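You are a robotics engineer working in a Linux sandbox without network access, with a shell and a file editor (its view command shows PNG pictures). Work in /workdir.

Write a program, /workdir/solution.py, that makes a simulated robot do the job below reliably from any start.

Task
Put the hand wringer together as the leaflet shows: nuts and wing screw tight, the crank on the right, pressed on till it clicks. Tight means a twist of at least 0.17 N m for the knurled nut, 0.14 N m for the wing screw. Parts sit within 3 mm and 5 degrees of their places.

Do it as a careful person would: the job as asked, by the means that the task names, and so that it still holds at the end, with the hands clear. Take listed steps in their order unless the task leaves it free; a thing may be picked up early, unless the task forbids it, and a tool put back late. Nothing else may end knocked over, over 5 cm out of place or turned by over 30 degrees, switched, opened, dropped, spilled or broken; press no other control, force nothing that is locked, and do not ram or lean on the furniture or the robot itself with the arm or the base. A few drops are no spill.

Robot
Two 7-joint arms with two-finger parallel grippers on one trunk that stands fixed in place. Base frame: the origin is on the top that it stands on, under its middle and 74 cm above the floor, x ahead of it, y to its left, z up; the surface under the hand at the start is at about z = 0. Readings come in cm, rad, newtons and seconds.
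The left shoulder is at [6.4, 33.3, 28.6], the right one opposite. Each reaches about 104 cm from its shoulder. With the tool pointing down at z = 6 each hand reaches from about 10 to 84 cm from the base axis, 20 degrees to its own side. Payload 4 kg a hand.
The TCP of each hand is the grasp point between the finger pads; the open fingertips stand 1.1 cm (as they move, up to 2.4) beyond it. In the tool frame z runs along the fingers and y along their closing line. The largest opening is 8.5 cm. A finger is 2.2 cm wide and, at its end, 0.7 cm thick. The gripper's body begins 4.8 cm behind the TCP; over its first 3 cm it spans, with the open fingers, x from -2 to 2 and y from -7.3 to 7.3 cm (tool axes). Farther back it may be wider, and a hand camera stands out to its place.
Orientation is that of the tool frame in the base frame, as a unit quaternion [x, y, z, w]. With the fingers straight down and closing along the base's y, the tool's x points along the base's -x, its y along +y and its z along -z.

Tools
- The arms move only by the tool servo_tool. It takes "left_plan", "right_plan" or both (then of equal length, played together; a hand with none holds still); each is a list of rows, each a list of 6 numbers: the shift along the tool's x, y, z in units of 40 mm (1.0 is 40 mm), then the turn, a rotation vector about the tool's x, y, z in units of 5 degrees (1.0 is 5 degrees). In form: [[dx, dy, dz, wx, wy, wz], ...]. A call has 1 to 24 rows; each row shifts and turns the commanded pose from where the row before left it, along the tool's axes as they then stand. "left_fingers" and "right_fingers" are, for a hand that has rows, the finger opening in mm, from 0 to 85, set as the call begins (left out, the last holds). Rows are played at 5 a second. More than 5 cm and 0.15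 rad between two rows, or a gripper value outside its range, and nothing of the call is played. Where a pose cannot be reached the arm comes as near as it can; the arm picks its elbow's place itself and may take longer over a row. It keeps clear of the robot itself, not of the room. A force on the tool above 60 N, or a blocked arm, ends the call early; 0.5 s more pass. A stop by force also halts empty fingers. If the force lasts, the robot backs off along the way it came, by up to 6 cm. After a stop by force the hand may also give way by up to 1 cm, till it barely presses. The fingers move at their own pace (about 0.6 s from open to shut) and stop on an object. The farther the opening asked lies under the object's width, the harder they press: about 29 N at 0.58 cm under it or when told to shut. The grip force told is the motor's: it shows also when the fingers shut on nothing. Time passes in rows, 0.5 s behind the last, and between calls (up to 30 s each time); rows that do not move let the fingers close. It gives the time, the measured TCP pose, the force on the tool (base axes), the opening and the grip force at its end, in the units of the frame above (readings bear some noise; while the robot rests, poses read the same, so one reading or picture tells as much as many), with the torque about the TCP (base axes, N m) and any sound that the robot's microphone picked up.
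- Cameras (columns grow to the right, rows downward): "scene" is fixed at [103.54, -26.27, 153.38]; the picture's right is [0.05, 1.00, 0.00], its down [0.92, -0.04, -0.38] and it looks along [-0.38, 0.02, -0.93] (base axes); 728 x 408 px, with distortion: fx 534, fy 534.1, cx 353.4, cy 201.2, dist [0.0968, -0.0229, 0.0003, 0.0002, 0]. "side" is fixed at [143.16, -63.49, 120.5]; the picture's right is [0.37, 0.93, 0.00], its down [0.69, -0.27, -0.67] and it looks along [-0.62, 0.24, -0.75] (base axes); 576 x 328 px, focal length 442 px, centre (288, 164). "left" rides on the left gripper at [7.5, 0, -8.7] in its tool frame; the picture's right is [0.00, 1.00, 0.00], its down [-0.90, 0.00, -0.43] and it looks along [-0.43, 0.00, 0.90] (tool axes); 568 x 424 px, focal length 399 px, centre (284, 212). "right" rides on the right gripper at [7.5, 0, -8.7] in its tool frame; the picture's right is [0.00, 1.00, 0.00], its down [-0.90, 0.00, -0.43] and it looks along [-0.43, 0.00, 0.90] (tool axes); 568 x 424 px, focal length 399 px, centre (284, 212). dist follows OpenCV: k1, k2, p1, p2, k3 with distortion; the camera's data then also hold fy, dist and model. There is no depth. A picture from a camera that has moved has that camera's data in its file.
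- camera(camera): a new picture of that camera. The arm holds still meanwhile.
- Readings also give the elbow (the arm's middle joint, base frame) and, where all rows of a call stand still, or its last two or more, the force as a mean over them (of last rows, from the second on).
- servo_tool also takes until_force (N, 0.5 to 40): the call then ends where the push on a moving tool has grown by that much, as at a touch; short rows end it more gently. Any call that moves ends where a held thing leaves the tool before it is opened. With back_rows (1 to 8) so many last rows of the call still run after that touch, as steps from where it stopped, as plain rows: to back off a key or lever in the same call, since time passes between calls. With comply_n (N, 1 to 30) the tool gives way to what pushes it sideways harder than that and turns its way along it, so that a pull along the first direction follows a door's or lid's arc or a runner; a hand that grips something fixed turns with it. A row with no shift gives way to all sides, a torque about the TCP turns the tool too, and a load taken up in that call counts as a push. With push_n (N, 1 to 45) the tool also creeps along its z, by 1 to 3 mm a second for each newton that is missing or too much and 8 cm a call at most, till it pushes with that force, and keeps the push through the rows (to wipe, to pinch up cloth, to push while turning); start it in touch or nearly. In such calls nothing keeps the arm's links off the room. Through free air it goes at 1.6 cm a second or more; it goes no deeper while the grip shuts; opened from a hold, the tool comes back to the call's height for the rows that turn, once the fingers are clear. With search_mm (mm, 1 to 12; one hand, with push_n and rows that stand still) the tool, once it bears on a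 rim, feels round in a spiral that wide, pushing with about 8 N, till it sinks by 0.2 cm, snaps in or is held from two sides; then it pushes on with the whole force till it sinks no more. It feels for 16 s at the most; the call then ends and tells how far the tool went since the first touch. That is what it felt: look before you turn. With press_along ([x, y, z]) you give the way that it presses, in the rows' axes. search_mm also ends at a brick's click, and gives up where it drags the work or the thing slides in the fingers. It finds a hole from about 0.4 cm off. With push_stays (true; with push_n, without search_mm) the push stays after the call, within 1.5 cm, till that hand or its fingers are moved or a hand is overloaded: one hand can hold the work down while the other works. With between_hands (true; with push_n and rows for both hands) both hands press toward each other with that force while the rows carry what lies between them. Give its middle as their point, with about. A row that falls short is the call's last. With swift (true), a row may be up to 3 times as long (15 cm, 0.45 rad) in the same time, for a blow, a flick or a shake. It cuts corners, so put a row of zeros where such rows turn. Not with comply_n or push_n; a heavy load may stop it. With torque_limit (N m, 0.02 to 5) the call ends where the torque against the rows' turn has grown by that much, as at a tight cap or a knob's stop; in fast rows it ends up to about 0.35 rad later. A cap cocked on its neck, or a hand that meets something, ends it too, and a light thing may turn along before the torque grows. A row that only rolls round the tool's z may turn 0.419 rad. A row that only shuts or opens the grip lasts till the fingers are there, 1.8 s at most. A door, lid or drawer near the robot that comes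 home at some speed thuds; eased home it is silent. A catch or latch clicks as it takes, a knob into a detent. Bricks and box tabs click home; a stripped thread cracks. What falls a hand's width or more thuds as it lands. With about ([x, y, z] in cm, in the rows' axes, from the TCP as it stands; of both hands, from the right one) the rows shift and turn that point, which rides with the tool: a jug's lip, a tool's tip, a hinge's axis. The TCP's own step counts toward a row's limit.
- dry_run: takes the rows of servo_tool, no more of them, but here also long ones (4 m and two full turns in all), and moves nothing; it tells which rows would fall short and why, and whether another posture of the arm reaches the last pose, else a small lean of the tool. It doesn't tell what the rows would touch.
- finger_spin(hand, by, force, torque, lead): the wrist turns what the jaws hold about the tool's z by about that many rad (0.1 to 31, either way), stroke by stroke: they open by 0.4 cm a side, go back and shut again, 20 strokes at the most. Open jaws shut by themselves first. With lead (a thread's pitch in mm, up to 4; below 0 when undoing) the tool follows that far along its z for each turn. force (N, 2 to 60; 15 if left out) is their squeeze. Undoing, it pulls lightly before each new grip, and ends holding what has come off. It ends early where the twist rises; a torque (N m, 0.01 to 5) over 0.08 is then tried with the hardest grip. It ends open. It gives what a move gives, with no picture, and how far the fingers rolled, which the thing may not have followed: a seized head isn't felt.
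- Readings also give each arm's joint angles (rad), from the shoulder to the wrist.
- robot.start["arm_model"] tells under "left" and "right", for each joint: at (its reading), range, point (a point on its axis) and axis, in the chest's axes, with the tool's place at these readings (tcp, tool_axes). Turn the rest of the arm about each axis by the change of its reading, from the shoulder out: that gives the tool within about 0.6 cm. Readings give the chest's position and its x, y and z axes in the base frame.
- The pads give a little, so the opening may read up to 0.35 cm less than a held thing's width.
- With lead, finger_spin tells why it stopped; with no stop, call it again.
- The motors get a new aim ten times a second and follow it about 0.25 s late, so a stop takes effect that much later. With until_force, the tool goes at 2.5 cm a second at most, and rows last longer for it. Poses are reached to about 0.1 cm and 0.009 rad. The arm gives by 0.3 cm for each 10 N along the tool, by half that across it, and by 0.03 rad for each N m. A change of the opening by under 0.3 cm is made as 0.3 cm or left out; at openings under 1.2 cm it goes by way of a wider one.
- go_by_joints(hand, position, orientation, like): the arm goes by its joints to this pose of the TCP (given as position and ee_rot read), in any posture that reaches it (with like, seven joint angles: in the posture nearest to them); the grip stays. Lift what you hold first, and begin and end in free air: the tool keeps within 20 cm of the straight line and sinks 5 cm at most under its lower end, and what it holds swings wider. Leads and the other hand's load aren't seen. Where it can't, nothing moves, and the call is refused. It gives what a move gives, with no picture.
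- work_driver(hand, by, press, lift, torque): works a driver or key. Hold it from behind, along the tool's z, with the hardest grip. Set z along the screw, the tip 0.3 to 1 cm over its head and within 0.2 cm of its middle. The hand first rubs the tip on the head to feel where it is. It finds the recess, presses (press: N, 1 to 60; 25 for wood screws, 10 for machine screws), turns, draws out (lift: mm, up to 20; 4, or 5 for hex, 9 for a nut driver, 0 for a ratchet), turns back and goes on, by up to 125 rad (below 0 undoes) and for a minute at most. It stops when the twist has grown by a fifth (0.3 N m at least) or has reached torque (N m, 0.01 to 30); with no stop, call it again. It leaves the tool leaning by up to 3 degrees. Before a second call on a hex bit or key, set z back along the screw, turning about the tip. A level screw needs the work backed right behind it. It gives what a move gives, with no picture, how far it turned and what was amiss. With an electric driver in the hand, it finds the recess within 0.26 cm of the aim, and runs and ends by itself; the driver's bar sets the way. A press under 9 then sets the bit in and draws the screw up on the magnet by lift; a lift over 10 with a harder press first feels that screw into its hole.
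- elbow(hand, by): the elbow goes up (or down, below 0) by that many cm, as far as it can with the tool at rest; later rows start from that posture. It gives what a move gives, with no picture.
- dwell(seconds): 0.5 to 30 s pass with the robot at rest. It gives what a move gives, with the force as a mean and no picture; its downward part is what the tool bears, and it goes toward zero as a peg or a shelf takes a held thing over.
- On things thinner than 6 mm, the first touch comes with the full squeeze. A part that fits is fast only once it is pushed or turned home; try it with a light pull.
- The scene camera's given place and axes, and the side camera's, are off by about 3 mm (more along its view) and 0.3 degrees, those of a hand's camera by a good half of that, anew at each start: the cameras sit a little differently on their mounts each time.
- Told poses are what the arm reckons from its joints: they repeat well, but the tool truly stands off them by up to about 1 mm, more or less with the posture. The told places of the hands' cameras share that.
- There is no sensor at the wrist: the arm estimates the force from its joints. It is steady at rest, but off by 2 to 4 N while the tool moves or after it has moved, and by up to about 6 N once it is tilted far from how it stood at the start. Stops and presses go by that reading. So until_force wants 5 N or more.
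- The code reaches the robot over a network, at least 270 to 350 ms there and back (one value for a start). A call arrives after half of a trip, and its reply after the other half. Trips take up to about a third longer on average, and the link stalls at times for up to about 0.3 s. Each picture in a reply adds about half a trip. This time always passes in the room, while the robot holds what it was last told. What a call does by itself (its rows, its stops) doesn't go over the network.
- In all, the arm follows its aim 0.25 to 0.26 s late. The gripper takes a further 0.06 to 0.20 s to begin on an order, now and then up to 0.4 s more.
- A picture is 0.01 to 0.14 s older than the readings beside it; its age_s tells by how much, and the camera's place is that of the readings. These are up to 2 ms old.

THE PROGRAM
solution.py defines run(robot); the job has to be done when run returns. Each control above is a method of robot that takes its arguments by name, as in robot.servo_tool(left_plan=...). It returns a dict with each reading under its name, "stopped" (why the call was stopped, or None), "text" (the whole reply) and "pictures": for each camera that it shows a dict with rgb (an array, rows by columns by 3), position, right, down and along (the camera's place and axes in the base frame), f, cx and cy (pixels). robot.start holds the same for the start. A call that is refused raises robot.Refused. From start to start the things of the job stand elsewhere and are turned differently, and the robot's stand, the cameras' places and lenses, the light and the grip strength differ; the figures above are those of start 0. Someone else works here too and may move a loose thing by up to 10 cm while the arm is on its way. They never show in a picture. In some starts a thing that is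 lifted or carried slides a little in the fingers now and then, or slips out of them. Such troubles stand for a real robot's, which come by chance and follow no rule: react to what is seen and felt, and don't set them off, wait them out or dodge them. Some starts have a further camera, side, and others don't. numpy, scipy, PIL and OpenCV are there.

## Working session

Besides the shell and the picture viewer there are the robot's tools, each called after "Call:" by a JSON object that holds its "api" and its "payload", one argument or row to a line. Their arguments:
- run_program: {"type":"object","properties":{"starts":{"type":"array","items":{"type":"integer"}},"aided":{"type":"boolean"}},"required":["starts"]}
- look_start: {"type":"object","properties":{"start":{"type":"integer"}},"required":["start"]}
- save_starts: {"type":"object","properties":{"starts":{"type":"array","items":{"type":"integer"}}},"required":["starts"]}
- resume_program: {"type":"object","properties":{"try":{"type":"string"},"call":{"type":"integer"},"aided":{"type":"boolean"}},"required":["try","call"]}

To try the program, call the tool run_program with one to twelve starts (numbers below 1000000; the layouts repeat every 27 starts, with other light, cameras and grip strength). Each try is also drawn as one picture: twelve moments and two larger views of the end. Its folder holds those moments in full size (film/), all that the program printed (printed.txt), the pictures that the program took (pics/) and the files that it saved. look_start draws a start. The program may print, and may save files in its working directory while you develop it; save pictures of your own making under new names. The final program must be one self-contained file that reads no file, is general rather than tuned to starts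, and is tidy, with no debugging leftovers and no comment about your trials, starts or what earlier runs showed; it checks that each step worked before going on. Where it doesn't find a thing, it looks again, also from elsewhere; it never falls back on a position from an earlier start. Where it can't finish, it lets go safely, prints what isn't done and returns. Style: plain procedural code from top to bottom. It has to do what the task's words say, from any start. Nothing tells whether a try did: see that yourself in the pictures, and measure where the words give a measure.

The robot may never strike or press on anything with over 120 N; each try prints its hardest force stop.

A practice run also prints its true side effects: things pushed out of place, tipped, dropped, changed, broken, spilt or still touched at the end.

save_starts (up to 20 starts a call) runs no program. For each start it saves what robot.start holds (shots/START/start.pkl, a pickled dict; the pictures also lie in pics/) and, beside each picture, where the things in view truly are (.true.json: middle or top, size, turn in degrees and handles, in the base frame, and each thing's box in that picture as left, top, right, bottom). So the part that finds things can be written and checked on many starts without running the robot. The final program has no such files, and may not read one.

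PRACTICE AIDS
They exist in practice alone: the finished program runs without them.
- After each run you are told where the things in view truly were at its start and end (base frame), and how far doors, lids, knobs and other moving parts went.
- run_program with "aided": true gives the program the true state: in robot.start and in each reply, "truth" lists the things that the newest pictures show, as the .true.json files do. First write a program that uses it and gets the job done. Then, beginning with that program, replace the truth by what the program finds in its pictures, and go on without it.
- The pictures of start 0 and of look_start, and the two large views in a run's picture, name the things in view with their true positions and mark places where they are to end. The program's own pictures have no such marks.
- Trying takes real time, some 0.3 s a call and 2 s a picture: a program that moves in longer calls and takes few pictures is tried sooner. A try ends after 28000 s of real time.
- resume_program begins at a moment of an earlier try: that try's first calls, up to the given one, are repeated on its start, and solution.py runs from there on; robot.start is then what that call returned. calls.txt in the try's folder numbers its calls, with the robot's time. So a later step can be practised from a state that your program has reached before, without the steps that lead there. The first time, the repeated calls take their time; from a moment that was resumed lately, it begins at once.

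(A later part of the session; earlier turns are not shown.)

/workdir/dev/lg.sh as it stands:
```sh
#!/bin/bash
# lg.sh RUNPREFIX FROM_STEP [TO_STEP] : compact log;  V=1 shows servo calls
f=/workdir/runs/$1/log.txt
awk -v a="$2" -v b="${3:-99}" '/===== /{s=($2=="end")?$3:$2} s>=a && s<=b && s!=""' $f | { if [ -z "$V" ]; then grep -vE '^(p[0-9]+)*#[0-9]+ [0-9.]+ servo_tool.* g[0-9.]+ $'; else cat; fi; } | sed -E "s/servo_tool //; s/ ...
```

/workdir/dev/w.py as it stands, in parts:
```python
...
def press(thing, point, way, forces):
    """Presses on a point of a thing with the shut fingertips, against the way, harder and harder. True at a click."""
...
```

```bash
cd /workdir && cat > dev/ls.sh <<'E'
#!/bin/bash
# ls.sh RUN FROM TO : short summary
/workdir/dev/lg.sh $1 $2 ${3:-99} | grep -v "on frame\|check\|^ entry\|until_force.*stopped in row [0-9]* (.....\? hand): FORCE" | sed -E 's/^(p[0-9]+)+//; s/ yaw.*//; s/pressure |knurled | block//; s/stops so far[^|]*//; s/hardest press[^|]*//' | awk '/TRUE/{t=$0; next} /in hand/{h=$0; if($4!=$5)print; next} / error/{e=e" "$NF; next} /stop /{print $0, "err" e, t; e=""; t=""; next} {print}' | sed -E 's/ +/ /g' | cut -c1-${K:-150}
E
chmod +x dev/ls.sh; dev/ls.sh 018_start4 8 13; V=1 C=330 dev/lg.sh 018_start4 14 14 | sed -E 's/^(p[0-9]+)+//' | grep -v "on frame\|check" | sed -n '8,200p' | awk 'NR<34 || /finger_spin|stopped|sits|TRUE|MISH/' | cut -c1-250 | head -70
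```

```text
===== 8 spring call 367 clock 723.5 cpu 70 wall 1057
plan spring left 0.0 [22.21 6.88 3.36] [-179.93 -0.04 148.65]
 stop 0.0 short 0.14 err 0.24 0.12 TRUE spring [12.99 0.06 18.66] off [-0.08 -0.09 0.03] tilt 0
 sits spring 0.81 1.0 short 0.45 [13.03 0.11 15.56] [0.12 -0.01 164.99]
===== 9 bar call 393 clock 771.0 cpu 72 wall 1119
plan bar right 0.0 [-2.05 -20.36 2.51] [-179.95 -0.15 -174.82]
 stop 0.0 short 0.13 err 0.22 0.07 TRUE bar [0.05 0. 22.17] off [-0.04 0.06 0.05] tilt 0
 sits bar 0.87 0.79 short 0.74 [-0.03 -0.03 17.88] [-0.11 -0.08 0.04]
===== 10 thrust pad call 421 clock 820.5 cpu 74 wall 1183
plan thrust pad right 0.45 [19.86 -8.04 2.57] [-179.98 -0.09 -148.76]
 in hand 2 0.8 0.87 [0.04 -0.11 -1.97]
 stop 0.0 short 0.15 err 0.2 0.02 TRUE thrust pad [0.05 0. 20.67] off [0.02 0.09 -0.09] tilt 2
 sits thrust pad 0.87 1.0 short 0.43 [0. -0.1 18.72] [0.07 0.08 -134.97]
===== 11 top bar call 450 clock 878.2 cpu 76 wall 1254
plan top bar right 1.0 [-33.79 -21.4 2.57] [-179.95 -12.06 177.6 ]
 stop 0.0 short 0.15 err 0.24 0.08 TRUE top bar [0.06 0. 24.57] off [0.02 0.07 0.06] tilt 0
 sits top bar 0.91 0.87 short 0.43 [0.01 -0.01 20.45] [-0.01 0.06 0.34]
===== 12 -1 call 480 clock 933.9 cpu 78 wall 1329
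plan nut right 0.0 [40.31 -12.55 2.82] [179.92 -0.02 -69.75]
 stop 0.0 short 0.14 err 0.09 0.04 TRUE nut [-13.03 -2.18 24.29] off [0.01 0.12 -0.1 ] tilt 0
 sits nut 0.94 0.93 short 0.41 [-12.98 -2.25 22.32] [0.08 -0.06 164.99]
#515 1066.3 finger_spin {hand: right, by: np.float64(29.670597283903604), torque: 0.26, lead: 1.2} [-12.96 -2.24 24.27] [179.02 -0.68 0.41] F[-0.9, 0.
#516 1126.2 finger_spin {hand: right, by: np.float64(29.670597283903604), torque: 0.26, lead: 1.2} [-13.03 -2.24 24.12] [179.1 -0.28 0.15] F[-0.6, 0.3
#517 1184.1 finger_spin {hand: right, by: np.float64(29.670597283903604), torque: 0.26, lead: 1.2} [-12.94 -2.25 24.1 ] [180. 1.07 89.99] F[-0.7, 0.8,
 sits nut 0.88 0.89 short 0.38 [-13.03 -2.2 21.64] [0.06 0.09 165. ]
===== 13 1 call 519 clock 1186.2 cpu 80 wall 1619
plan nut left 1.0 [29.22 19.26 2.77] [179.93 11.95 -89.07]
#522 dry left hand would fall short: row 23, 24 (row 23: the arm would meet the robots body; short by 1.4 cm and 0.052 rad; no clear posture reaches t
#523 dry left hand would fall short: row 23, 24 (row 23: the arm would meet the robots body; short by 0.6 cm and 0.035 rad; no clear posture reaches t
#524 dry left hand would fall short: row 21, 23, 24 (row 21: the arm would meet the other arm; short by 1.2 cm and 0.017 rad; no clear posture reaches
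plan nut left 1.0 [29.57 19.54 2.77] [179.94 12.05 -14.07]
 stop 0.0 short 0.19 err 0.31 0.1 TRUE nut [13.07 2.26 24.16] off [0. -0.16 0.01] tilt 1
#546 1245.7 {left: 6} [12.66 3.26 28.02] [179.93 11.7 119.85] F[1.0, -0.5, -0.7] w3.29 g0.1 left hand out of reach, approached as far as the arm can: 
 sits nut 0.91 0.92 short 0.24 [12.97 2.29 22.29] [-0.01 -0.05 0.01]
#555 1320.9 finger_spin {hand: right, by: np.float64(29.670597283903604), torque: 0.26, lead: 1.2} [13.07 2.19 24.33] [179.72 0.35 100.14] F[-1.2, 0.2
#556 1392.3 finger_spin {hand: right, by: np.float64(29.670597283903604), torque: 0.26, lead: 1.2} [13.08 2.25 24.08] [-179.18 0.36 89.89] F[-1.0, 0.8
#557 1441.5 finger_spin {hand: right, by: np.float64(29.670597283903604), torque: 0.26, lead: 1.2} [13.09 2.27 24.06] [179.73 -0.53 -130.34] F[-0.3, 0
 sits nut 0.94 0.89 short 0.4 [13.01 2.28 21.68] [-0.01 0.01 -0. ]
#568 1461.8 {left: 10, until_force: 20} [40.28 7.12 10.67] [179.96 23.95 -179.46] F[0.2, -0.4, -0.6] w1.8 g30.3 
#570 1468.1 {left: 24} [11.3 -2.26 34.09] [179.46 20.48 -102.44] F[0.8, 0.2, -2.6] w1.8 g30.8 
#571 1472.1 {left: 16} [0.08 -10.84 11.63] [179.69 24.08 -75.12] F[0.8, 1.3, -0.4] w1.8 g30.5 
#572 1474.5 {left: 8} [0.28 -10.71 29.61] [-179.73 23.88 -75.06] F[-0.2, 0.0, -1.0] w1.8 g30.9 
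#573 1479.9 {left: 23, until_force: 9} [0.22 -0.73 29.6 ] [179.9 24.23 -75.18] F[1.9, 0.0, -2.2] w1.8 g30.6 
#575 1483.5 {right: 12, right_fingers: 85.0} [-0.73 14.12 40.94] [-135.74 -10.82 -169.57] F[-0.3, 0.1, -0.1] w8.52 g0.1 
 entry 1.2 hover 1.5 [left, right]
 in hand 2 0.62 0.62 [0.05 0.03 -0.01]
 error [0.17 -0.09 0.01 -0.22 0.05 0.01] 0.2
#578 1486.4 {left: 3} [0.26 -0.61 29.61] [179.9 24.23 -75.18] F[1.4, -1.2, -1.6] w1.8 g30.8 
#579 1487.4 {left: 1, until_force: 7} [0.23 -0.6 29.41] [179.9 24.23 -75.18] F[1.3, 0.1, -1.6] w1.8 g30.6 
 in hand 2 0.65 0.65 [0.03 -0. -0.02]
 error [0.02 -0.01 -0.05 -0.22 0.05 0.01] 0.04
#582 1490.7 {left: 5, until_force: 7} [0.27 -0.62 28.39] [-179.93 24.01 -75.04] F[0.4, 1.6, 3.4] w1.8 g30.1 
#583 1492.0 {left: 2, until_force: 7} [0.18 -0.65 27.5 ] [-179.51 23.95 -74.79] F[1.1, 1.8, -3.0] w1.8 g30.6 
 stop 0.0 short 0.51
#584 1493.6 {left: 4} [0.18 -0.43 29.78] [-179.59 24.09 -74.97] F[0.5, 0.5, -2.4] w1.8 g31.2 
 in hand 2 0.61 0.69 [-0.1 0.14 -0.3 ]
 error [-0.29 0.01 -0.04 0.25 0.2 -0. ] 0.31
#587 1496.1 {left: 3} [0.27 -0.7 29.74] [179.98 23.9 -75.22] F[1.9, 0.2, -0.5] w1.8 g30.8 
#588 1497.1 {left: 1, until_force: 7} [0.27 -0.69 29.47] [-179.96 24. -75.21] F[1.1, -0.2, -1.4] w1.8 g30.0 
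 in hand 2 0.67 0.67 [-0. -0.01 -0. ]
 error [-0.03 -0.01 -0.06 -0.12 0.15 0.1 ] 0.05
#591 1500.5 {left: 5, until_force: 7} [0.27 -0.72 28.07] [-179.99 23.91 -75.05] F[1.2, -1.2, -1.7] w1.8 g30.1 
 stop 0.0 short 0.02
#592 1502.3 {left: 3, left_fingers: 25.2} [0.29 -0.74 28. ] [-179.98 23.96 -74.53] F[0.5, -1.0, -2.0] w2.56 g0.1 
#593 1505.5 {left: 6} [0.41 -0.74 32.96] [179.85 24.18 -74.67] F[-0.4, 0.1, -1.4] w2.56 g0.1 
 sits wing screw 0.34 0.81 short 0.26 [0.03 -0.01 24.89] [0.18 -0.01 105.06]
#597 1508.8 {right: 5, right_fingers: 85.0} [1.34 8.28 34.05] [-140.9 -9.61 -168.16] F[0.8, 0.5, 1.4] w8.52 g0.0 
 sits wing screw 0.35 0.81 short 0.27 [0.03 -0.01 24.88] [0.26 0.05 105.09]
#600 1514.4 {right: 19, right_fingers: 85.0} [4.98 6.98 33.88] [143.88 -18.49 -69.06] F[2.3, 0.3, 0.1] w8.52 g0.1 
 sits wing screw 0.34 0.81 short 0.26 [0.02 0.02 24.89] [0.32 0.14 105.01]
#603 1518.5 {right: 20, right_fingers: 85.0} [2.75 7.31 33.85] [145.44 -9.33 -46.38] F[0.4, 1.4, -0.2] w8.52 g0.0 the right upper arm leant on something, up to 47 N | hardest press of base, trunk or arm so far: 41 N | stops so far: 1 | stopped in row
MISHAP the wing screw does not sit in its place
```

```bash
cd /workdir; ls; ls dev src; wc -l src/*.py
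```

```text
dev
pics
runs
shots
solution.py
src
start0
v
dev:
__pycache__
build.sh
cfg.json
dimfit.py
dv.py
fake.py
fake_more.py
fitfing.py
fitgeo.py
fk.sh
geo.pkl
geo.py
hook.py
kin.py
layouts.pkl
lg.sh
lib.py
ls.sh
map.pkl
mklay.py
models.py
montage.py
old
show.py
t1.py
t10.py
t11.py
t2.py
t3.py
t4.py
t5.py
t6.py
t7.py
t8.py
t9.py
truth.py
vis.py
w.py
x_a.py
x_b.py
x_c.py
x_d.py
x_survey.py

src:
a_geometry.py
b_parts.py
c_seeing.py
d_moving.py
e_knowing.py
f_planning.py
g_handling.py
h_fitting.py
z_run.py
  196 src/a_geometry.py
  153 src/b_parts.py
  216 src/c_seeing.py
  272 src/d_moving.py
  165 src/e_knowing.py
   94 src/f_planning.py
  130 src/g_handling.py
  274 src/h_fitting.py
   45 src/z_run.py
 1545 total
```

```bash
cd /workdir; cat src/a_geometry.py src/b_parts.py
```

```text
"""Puts the hand wringer together as its leaflet shows.

Lengths are in cm and angles in degrees; a pose is a 4 x 4 matrix in the robot's base frame.
The wringer's own axes: x to its right (the crank's end), y to its back, z up from the table.
"""
import itertools
from functools import lru_cache
from types import SimpleNamespace as Record

import cv2
import numpy as np
from scipy.spatial import ConvexHull
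from scipy.spatial.transform import Rotation


class Stuck(Exception):
    """A step that cannot be done."""


class Mishap(Exception):
    """Something went otherwise than planned; the step can be tried again."""


# ---------------------------------------------------------------- poses

def unit(vectors):
    vectors = np.asarray(vectors, float)
    return vectors / (np.linalg.norm(vectors, axis=-1, keepdims=True) + 1e-12)


def pose(position=(0, 0, 0), rotation=np.eye(3)):
    T = np.eye(4)
    T[:3, :3], T[:3, 3] = rotation, position
    return T


def shift(x=0, y=0, z=0):
    return pose((x, y, z))


def turn(x=0, y=0, z=0):
    return pose(rotation=cv2.Rodrigues(np.radians([x, y, z]))[0])


def twist(step):
    """The pose made of a shift and a rotation vector; steps_of undoes it."""
    return shift(*step[:3]) @ turn(*step[3:])


def steps_of(T):
    return np.r_[T[:3, 3], Rotation.from_matrix(T[:3, :3]).as_rotvec(degrees=True)]


def dot(a, b):
    return (a * b).sum(-1, keepdims=True)


def inv(T):
    return pose(-T[:3, :3].T @ T[:3, 3], T[:3, :3].T)


def apply(T, points):
    return np.asarray(points, float) @ T[:3, :3].T + T[:3, 3]


def apart(A, B):
    """Distance and angle between two poses."""
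    step = steps_of(inv(A) @ B)
    return np.linalg.norm(step[:3]), np.linalg.norm(step[3:])


def bearing_of(vector):
    return np.degrees(np.arctan2(vector[1], vector[0]))


def aligned(axis):
    """The shortest turn that brings z onto the axis."""
    normal = np.cross((0, 0, 1), unit(axis))
    return turn(*unit(normal + (1e-9, 0, 0)) * np.degrees(np.arccos(np.clip(unit(axis)[2], -1, 1))))


DOWN = turn(x=180)


# ---------------------------------------------------------------- shapes: unions of convex solids

def box(xs, ys, zs):
    return np.array(list(itertools.product(xs, ys, zs)), float)


def rod(profile, x=0, y=0, sides=24):
    """An upright round solid from its (radius, height) pairs."""
    angles = (np.arange(sides) + .5) * 2 * np.pi / sides
    return np.concatenate([np.c_[x + r * np.cos(angles), y + r * np.sin(angles), np.full(sides, z)]
                           for r, z in profile])


def along_x(corners):
    return corners[:, [2, 0, 1]]


def mirrored(solids, axes='xy'):
    for axis in axes:
        solids = solids + [corners * np.where(np.arange(3) == 'xy'.index(axis), -1, 1) for corners in solids]
    return solids


def depth_in(planes, points):
    """How far the points lie outside a solid; below 0 inside."""
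    return (points @ planes[:, :3].T + planes[:, 3]).max(1)


def shape(solids, holes=(), spacing=.25):
    """The solids' planes, and points along their outer edges. holes: (x, y, z, radius), underneath if z is 0."""
    planes, edges = [], []
    for corners in solids:
        hull = ConvexHull(corners)
        planes.append(np.unique(hull.equations.round(5), axis=0))
        normals = hull.equations[:, :3]
        for face, neighbours in enumerate(hull.neighbors):
            for k, other in enumerate(neighbours):
                if other > face and normals[face] @ normals[other] < .9995:
                    a, b = corners[np.delete(hull.simplices[face], k)]
                    count = max(1, round(np.linalg.norm(b - a) / spacing))
                    edges += [(a + (b - a) * (i + .5) / count, unit(b - a), normals[face], normals[other])
                              for i in range(count)]
    points, tangents, ones, others = np.array(edges).transpose(1, 0, 2)
    cosine = (ones * others).sum(1)
    outer = np.ones(len(points), bool)
    for one, other in ((ones, others), (others, ones)):
        onward = unit(one - cosine[:, None] * other)
        for probe in (points + .03 * onward - .004 * other, points + .03 * one):
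            for solid in planes:
                outer &= depth_in(solid, probe) > 0
    edges = list(np.array(edges)[outer])
    for x, y, z, radius in holes:
        face = (0, 0, 1 if z else -1)
        edges += [(spoke * radius + (x, y, z), np.cross(spoke, face), face, face) for spoke in rod([(1, 0)], sides=12)]
    points, tangents, ones, others = np.array(edges).transpose(1, 0, 2)
    cosine = (ones * others).sum(1)
    corners = np.concatenate(solids)
    low, high = corners.min(0), corners.max(0)
    inner = np.random.default_rng(0).uniform(low, high, (12000, 3))
    inner = inner[np.min([depth_in(solid, inner) for solid in planes], 0) < -.05][:80]
    return Record(planes=planes, bounds=np.array([(s.min(0), s.max(0)) for s in solids]), corners=corners,
                  middle=(low + high) / 2, radius=np.linalg.norm(high - low) / 2, low=low, high=high,
                  points=points, tangents=tangents, ones=ones, others=others, inner=inner,
                  sharp=(cosine < .8) | (cosine > .9999))


def gap(body, others, enough=2.):
    """The least distance between a (shape, pose) and several others, told up to enough."""
    least = enough
    for other in others:
        if np.linalg.norm(apply(body[1], body[0].middle) - apply(other[1], other[0].middle)) \
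                > body[0].radius + other[0].radius + least:
            continue
        for (one, A), (two, B) in ((body, other), (other, body)):
            points = apply(inv(B) @ A, one.points)
            points = points[((points > two.low - least) & (points < two.high + least)).all(1)]
            if len(points):
                close = ((points.max(0) > two.bounds[:, 0] - least) & (points.min(0) < two.bounds[:, 1] + least))
                for k in np.flatnonzero(close.all(1)):
                    least = min(least, depth_in(two.planes[k], points).min())
    return least


def overlap(body, others):
    """The share of a body that lies inside others."""
    inside = np.zeros(len(body[0].inner), bool)
    for form, T in others:
        points = apply(inv(T) @ body[1], body[0].inner)
        for planes in form.planes if ((points > form.low) & (points < form.high)).all(1).any() else ():
            inside |= depth_in(planes, points) < 0
    return inside.mean()


def hidden(points, eye, bodies):
    """Which points the bodies hide from the eye."""
    covered = np.zeros(len(points), bool)
    for form, T in bodies:
        starts, end = apply(inv(T), points), apply(inv(T), eye)
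        lengths = np.linalg.norm(end - starts, axis=1)
        rays = (end - starts) / lengths[:, None]
        middles = form.bounds.mean(1) - end
        radii = np.linalg.norm(np.ptp(form.bounds, axis=1), axis=1) / 2
        near = (middles ** 2).sum(1) - (rays @ middles.T) ** 2 < radii ** 2
        for k in np.flatnonzero(near.any(0)):
            planes, some = form.planes[k], np.flatnonzero(near[:, k] & ~covered)
            slope = rays[some] @ planes[:, :3].T
            cut = -(starts[some] @ planes[:, :3].T + planes[:, 3] + .01) / np.where(slope == 0, 1e-9, slope)
            enters = np.where(slope < 0, cut, .08).max(1, initial=.08)
            covered[some] = enters < np.minimum(np.where(slope >= 0, cut, np.inf).min(1), lengths[some])
    return covered


# ---------------------------------------------------------------- the wringer and the robot, as shapes

POST_X, POST_TOP, STUD_Y, PIN_X, PIN_Y, PIN_TOP = 13., 20.47, 2.25, 7.5, 6.21, 11.52

FRAME = shape(
    [box((-15.95, 15.95), (-7.97, 7.97), (0, 4.25)), box((-15.15, 15.15), (-7.35, 7.35), (4.25, 5.48))]
    + mirrored([np.r_[box((12.03, 13.97), (1.32, 3.07), (5.4, 19.98)), box((12.03, 13.97), (1.58, 3.07), (POST_TOP,))],
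                np.r_[box((12.03, 13.97), (3.07, 4.18), (5.4,)), box((12.03, 13.97), (3.07, 3.08), (8.84,))],
                box((3.04, 4.96), (3.07, 3.42), (5.4, 6.)),
                rod([(.59, 5.4), (.59, 10.14)], PIN_X, PIN_Y),
                rod([(.29, 10.14), (.29, 11.37), (.17, PIN_TOP)], PIN_X, PIN_Y, 12),
                rod([(.72, 5.4), (.72, 5.98)], 13.5, 5.8, 6)])
    + mirrored([box((12.03, 13.97), (-1.32, 1.32), (5.4, 7.86)), box((11.18, 12.03), (-1.18, 1.18), (5.4, 6.))], 'x')
    + [rod([(.3, POST_TOP), (.3, 22.63), (.2, 22.73)], end * POST_X, end * STUD_Y, 12) for end in (1, -1)],
    spacing=.4)
LEAFLET = shape([apply(turn(x=60), box((-21, 21), (0, 30.2), (-.2, 0)))], spacing=1.)
PAN = shape([np.concatenate(mirrored([rod([(.5, 0), (.5, 1.57)], 10.5, 2.4)]))], spacing=.3)
BEARING = shape([box((-1.45, 1.45), (-1.24, 1.24), (0, 1.4))]
                + mirrored([np.r_[box((-1.45, 1.45), (.55, 1.24), (1.4,)), box((-1.45, 1.45), (.7, 1.24), (5.65,))]], 'y')
                + mirrored([box((1.07, 1.45), (1.24, 1.79), (0, 5.65))]), spacing=.2)
ROLLER_SOLIDS = [along_x(rod([(1.7, -11.36), (1.8, -11.26), (1.8, 11.26), (1.7, 11.36)], sides=32)),
                 along_x(rod([(.49, -14.75), (.49, 14.75)], sides=16))]
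STUB_SOLIDS = [along_x(rod([(.73, 14.68), (.73, 15.)], sides=16)), along_x(rod([(.49, 15.), (.49, 16.73)], sides=16))]
SHORT_ROLLER, LONG_ROLLER = shape(ROLLER_SOLIDS, spacing=.4), shape(ROLLER_SOLIDS + STUB_SOLIDS, spacing=.4)
BLOCK = shape([box((-1.45, 1.45), (-1.24, 1.24), (0, 1.78)), rod([(.35, 1.78), (.35, 2.88), (.25, 3.)], sides=16)]
              + mirrored([box((1.07, 1.45), (1.24, 1.79), (0, 1.78))]), spacing=.2)
SPRING = shape([rod([(.72, 0), (.82, .2), (.82, 2.), (.72, 2.2)])], [(0, 0, 0, .58), (0, 0, 2.2, .58)], spacing=.2)
BAR = shape([box((-14.47, 14.47), (-1.14, 1.14), (0, .9)), box((-11.9, 11.9), (-1.66, 1.66), (0, .9)),
             rod([(.25, .9), (.25, 1.5)], sides=12)])
PAD = shape([rod([(1.18, 0), (1.18, .9), (1.06, 1.)])], [(0, 0, 0, .3)], spacing=.2)
TOP_BAR = shape([box((-9.55, 9.55), (-1.65, 1.65), (0, 1.15)), rod([(1.15, 1.15), (1.15, 2.)])]
                + mirrored([np.r_[box((9.55,), (-1.65, 1.65), (0, 1.15)), box((11.5, 14.52), (-3.09, 3.09), (0, 1.15))]], 'x'),
                [(0, 0, 2., .43), (POST_X, STUD_Y, 1.15, .34), (-POST_X, -STUD_Y, 1.15, .34)])
NUT = shape([rod([(.85, 0), (.85, .5)]), rod([(1.14, .5), (1.23, .59), (1.23, 1.51), (1.14, 1.6)])],
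            [(0, 0, 0, .33), (0, 0, 1.6, .33)], spacing=.2)
WING_SCREW = shape([rod([(.86, 0), (.86, 2.3)]), box((-2.07, 2.07), (-.53, .53), (1.06, 2.25)),
                    rod([(.4, -2.8), (.4, 0)], sides=12)], spacing=.2)
HOLDER = shape([box((-1.18, 1.18), (-1.18, 1.18), (0, 3.15))])
BOARD = shape([box((-10, 10), (-2.6, 2.6), (0, 1.1))], [(PIN_X, 0, 1.1, .34), (-PIN_X, 0, 1.1, .34)])
CRANK = shape([along_x(rod([(.98, 0), (.98, 2.61)])), box((2., 2.58), (0, 7.55), (-.6, .6)),
               along_x(rod([(.76, 2.58), (.98, 5.), (.96, 7.25), (.7, 7.5)], 6.81))], spacing=.2)
CRANK.inner = np.r_[box((.5, 1.3, 2.1), (-.5, 0, .5), (0,)), box((2.3,), np.arange(1, 6, .33), (.2,))]
CRADLE = shape([box((-10, 10), (-2.5, 2.5), (0, .4))] + mirrored([box((8.2, 9.4), (1, 2.4), (.4, 1.5))]), spacing=.5)

HANDS = ('right', 'left')
OPEN, UPPER_ARM, FOREARM, WRIST = 8.5, 42.1, 31.4, 31.
CAMERA = pose((7.5, 0, -8.7), Rotation.from_matrix([[0, -.9026, -.4304], [1, 0, 0], [0, -.4304, .9026]]).as_matrix())
TRUNK = shape([rod([(4.6, 0), (4.6, 3), (3.4, 10)], sides=12), rod([(2.6, 10), (2.6, 90)], sides=12)], spacing=1.)
LIMB = shape([rod([(2.5, -4.6), (4.8, -2), (4.8, 14), (2.5, 16.6)], sides=10)], spacing=2.)


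def tips_of(opening):
    """How far the fingertips stand beyond the TCP."""
    return np.sqrt(5.75 ** 2 - (opening / 2 - .57) ** 2) - 3.32


def finger(inner, outer, tip, half=1.1):
    angles = np.radians([0, 22.5, 45, 67.5, 90])
    outline = [(half, tip - 3.73)] + list(zip(half - .48 + .48 * np.cos(angles), tip - .48 + .48 * np.sin(angles)))
    return np.concatenate([box((-x, x), (inner, outer), (z,)) for x, z in outline])


@lru_cache(None)
def hand_shape(millimetres):
    """The gripper at this opening, with its camera and the wrist, in the tool frame."""
    y, tip = millimetres / 20, tips_of(millimetres / 10)
    pivot = tip - 4.43

    def link(half, *joints):
        return np.concatenate([along_x(rod([(.6, -half), (.6, half)], *joint, sides=8)) for joint in joints])

    return shape(mirrored([finger(y, y + .68, tip),
                           np.r_[box((-.8, .8), (y + .6,), (tip - .4,)), box((-.8, .8), (y + .6, y + 1.35), (tip - 1.6, pivot))],
                           link(1.95, (y + .75, pivot), (1.27, -7.75)),
                           link(1.4, (y + .75, pivot), (y + 2.65, pivot - .4), (6.3, -6.2 - .62 * y), (3.1, -8.4))], 'y')
                 + [np.r_[box((-2, 2), (-2, 2), (-4.8,)), box((-2, 2), (-4.2, 4.2), (-7.8,))],
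                    rod([(4.2, -7.8), (4.8, -14), (4.8, -36)], sides=12), box((-5.5, -3), (-2, 2), (-8.3, -12.2)),
                    box((3, 10), (-1.4, 1.4), (-9.4, -12)), box((8, 10), (-1.4, 1.4), (-8.2, -9.4)),
                    box((3.3, 8.2), (-4.7, 4.7), (-13.3, -17))], spacing=.5)


def hand_at(opening, T):
    return hand_shape(round(min(opening, OPEN) * 10)), T


def resting(form, **angles):
    """A shape turned so, on the table."""
    return shift(z=-apply(turn(**angles), form.corners)[:, 2].min()) @ turn(**angles)


def grips(width, place, rolls=(0, 180), slides=(0,), leans=(0, 12, -12, 24, -24, 36, -36), bite=.6, cost=0., axes=np.eye(4)):
    """Ways to hold a part for its seat: tool poses in its axes, with the fingertips bite beyond the place."""
    return [Record(width=width, cost=cost + abs(lean) / 12 + abs(slide), seats=True,
                   T=shift(*place) @ axes @ turn(z=roll) @ shift(slide) @ turn(y=lean) @ DOWN @ shift(z=bite - tips_of(width)))
            for slide in slides for roll in rolls for lean in leans]


def tipping_grips(form, width, place, rolls=(0, 180)):
    """Ways to hold a part from all round, with the fingertips clear of each side on which it may lie."""
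    holds = []
    for roll, lean in itertools.product(rolls, range(-180, 180, 15)):
        corners = apply(turn(z=-roll) @ shift(*-np.array(place)), form.corners)
        T = turn(y=lean) @ DOWN @ shift(z=.6 - tips_of(width))
        tips = apply(T, finger(0, 0, tips_of(width)))
        back = np.where(T[:3, 2] > .45, np.minimum(corners.max(0) - .18 - tips.max(0), 0),
                        np.where(T[:3, 2] < -.45, np.maximum(corners.min(0) + .18 - tips.min(0), 0), 0))
        holds.append(Record(width=width, cost=4., seats=False, T=shift(*place) @ turn(z=roll) @ pose(back) @ T))
    return holds


def kind(form, colour, holds=(), turns=2, ready=(np.eye(4),), sides=({},), mark=None):
    """turns: how often it looks the same in a turn (0: always); ready: how it is laid out at first;
    sides: how it can be set on the table; mark: what tells it apart."""
    return Record(form=form, colour=colour, holds=holds, turns=turns, ready=ready, mark=mark,
                  rests=[resting(form, **angles) for angles in sides], poses=np.array([hold.T for hold in holds]))


def round_kind(form, colour, width, height):
    holds = grips(width, (0, 0, height), ALL_ROUND, (0, .45, -.45)) + tipping_grips(form, width, form.middle, ALL_ROUND)
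    return kind(form, colour, holds, 0, sides=({}, dict(y=90)))


def slide_kind(form, colour, height, aside, middle):
    holds = (grips(2.9, (0, 0, height), ACROSS) + grips(3.58, (0, 0, aside), slides=(1, -1), cost=2)
             + tipping_grips(form, 2.9, (0, 0, middle), ACROSS) + tipping_grips(form, 3.58, (0, 0, middle)))
    return kind(form, colour, holds, sides=({}, dict(x=90), dict(y=90)))


ACROSS, ALL_ROUND = (90, 270), range(0, 360, 15)
KINDS = {
    'frame': kind(FRAME, 'green'),
    'leaflet': kind(LEAFLET, 'print', turns=1, ready=[shift(z=.6)]),
    'cradle': kind(CRADLE, 'black'),
    'holder': kind(HOLDER, 'black'),
    'top bar': kind(TOP_BAR, 'green', grips(3.3, (0, 0, .85))),
    'feed board': kind(BOARD, 'wood', grips(5.2, (0, 0, .85))),
    'long roller': kind(LONG_ROLLER, 'pale', grips(3.6, (0, 0, 0), bite=1.1), 1, [shift(z=2.2)],
                        mark=shape(STUB_SOLIDS, spacing=.1)),
    'short roller': kind(SHORT_ROLLER, 'pale', grips(3.6, (0, 0, 0), slides=(0, 1.3, -1.3), bite=1.1), ready=[shift(z=2.2)]),
    'drip pan': kind(PAN, 'pale', grips(5.8, (0, 0, 1.))),
    'pressure bar': kind(BAR, 'pale', grips(3.35, (0, 0, .8))),
    'crank': kind(CRANK, 'green', [hold for y in (3., 3.8) for hold in grips(
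        .58, (2.29, y, 0), leans=(0, 14, -14, 22, -22), bite=.35, cost=y / 3, axes=turn(x=180) @ turn(z=90))],
        1, [resting(CRANK), resting(CRANK, x=180)], (dict(x=180),)),
    'pressure block': slide_kind(BLOCK, 'red', 1.1, 1.1, .9),
    'spring': round_kind(SPRING, 'blue', 1.7, 1.6),
    'thrust pad': round_kind(PAD, 'orange', 2.35, .85),
    'knurled nut': round_kind(NUT, 'brass', 2.46, 1.1),
    'bearing block': slide_kind(BEARING, 'black', 4.95, 4.5, 2.8),
    'wing screw': kind(WING_SCREW, 'black', grips(1.72, (0, 0, 1.5))
                       + grips(4.14, (0, 0, 1.7), ACROSS, leans=range(-48, 49, 12), cost=1), 2, [shift(z=3.15)], (dict(x=90),)),
}
PAIRS = ('feed board', 'pressure block', 'spring', 'knurled nut', 'bearing block')
```

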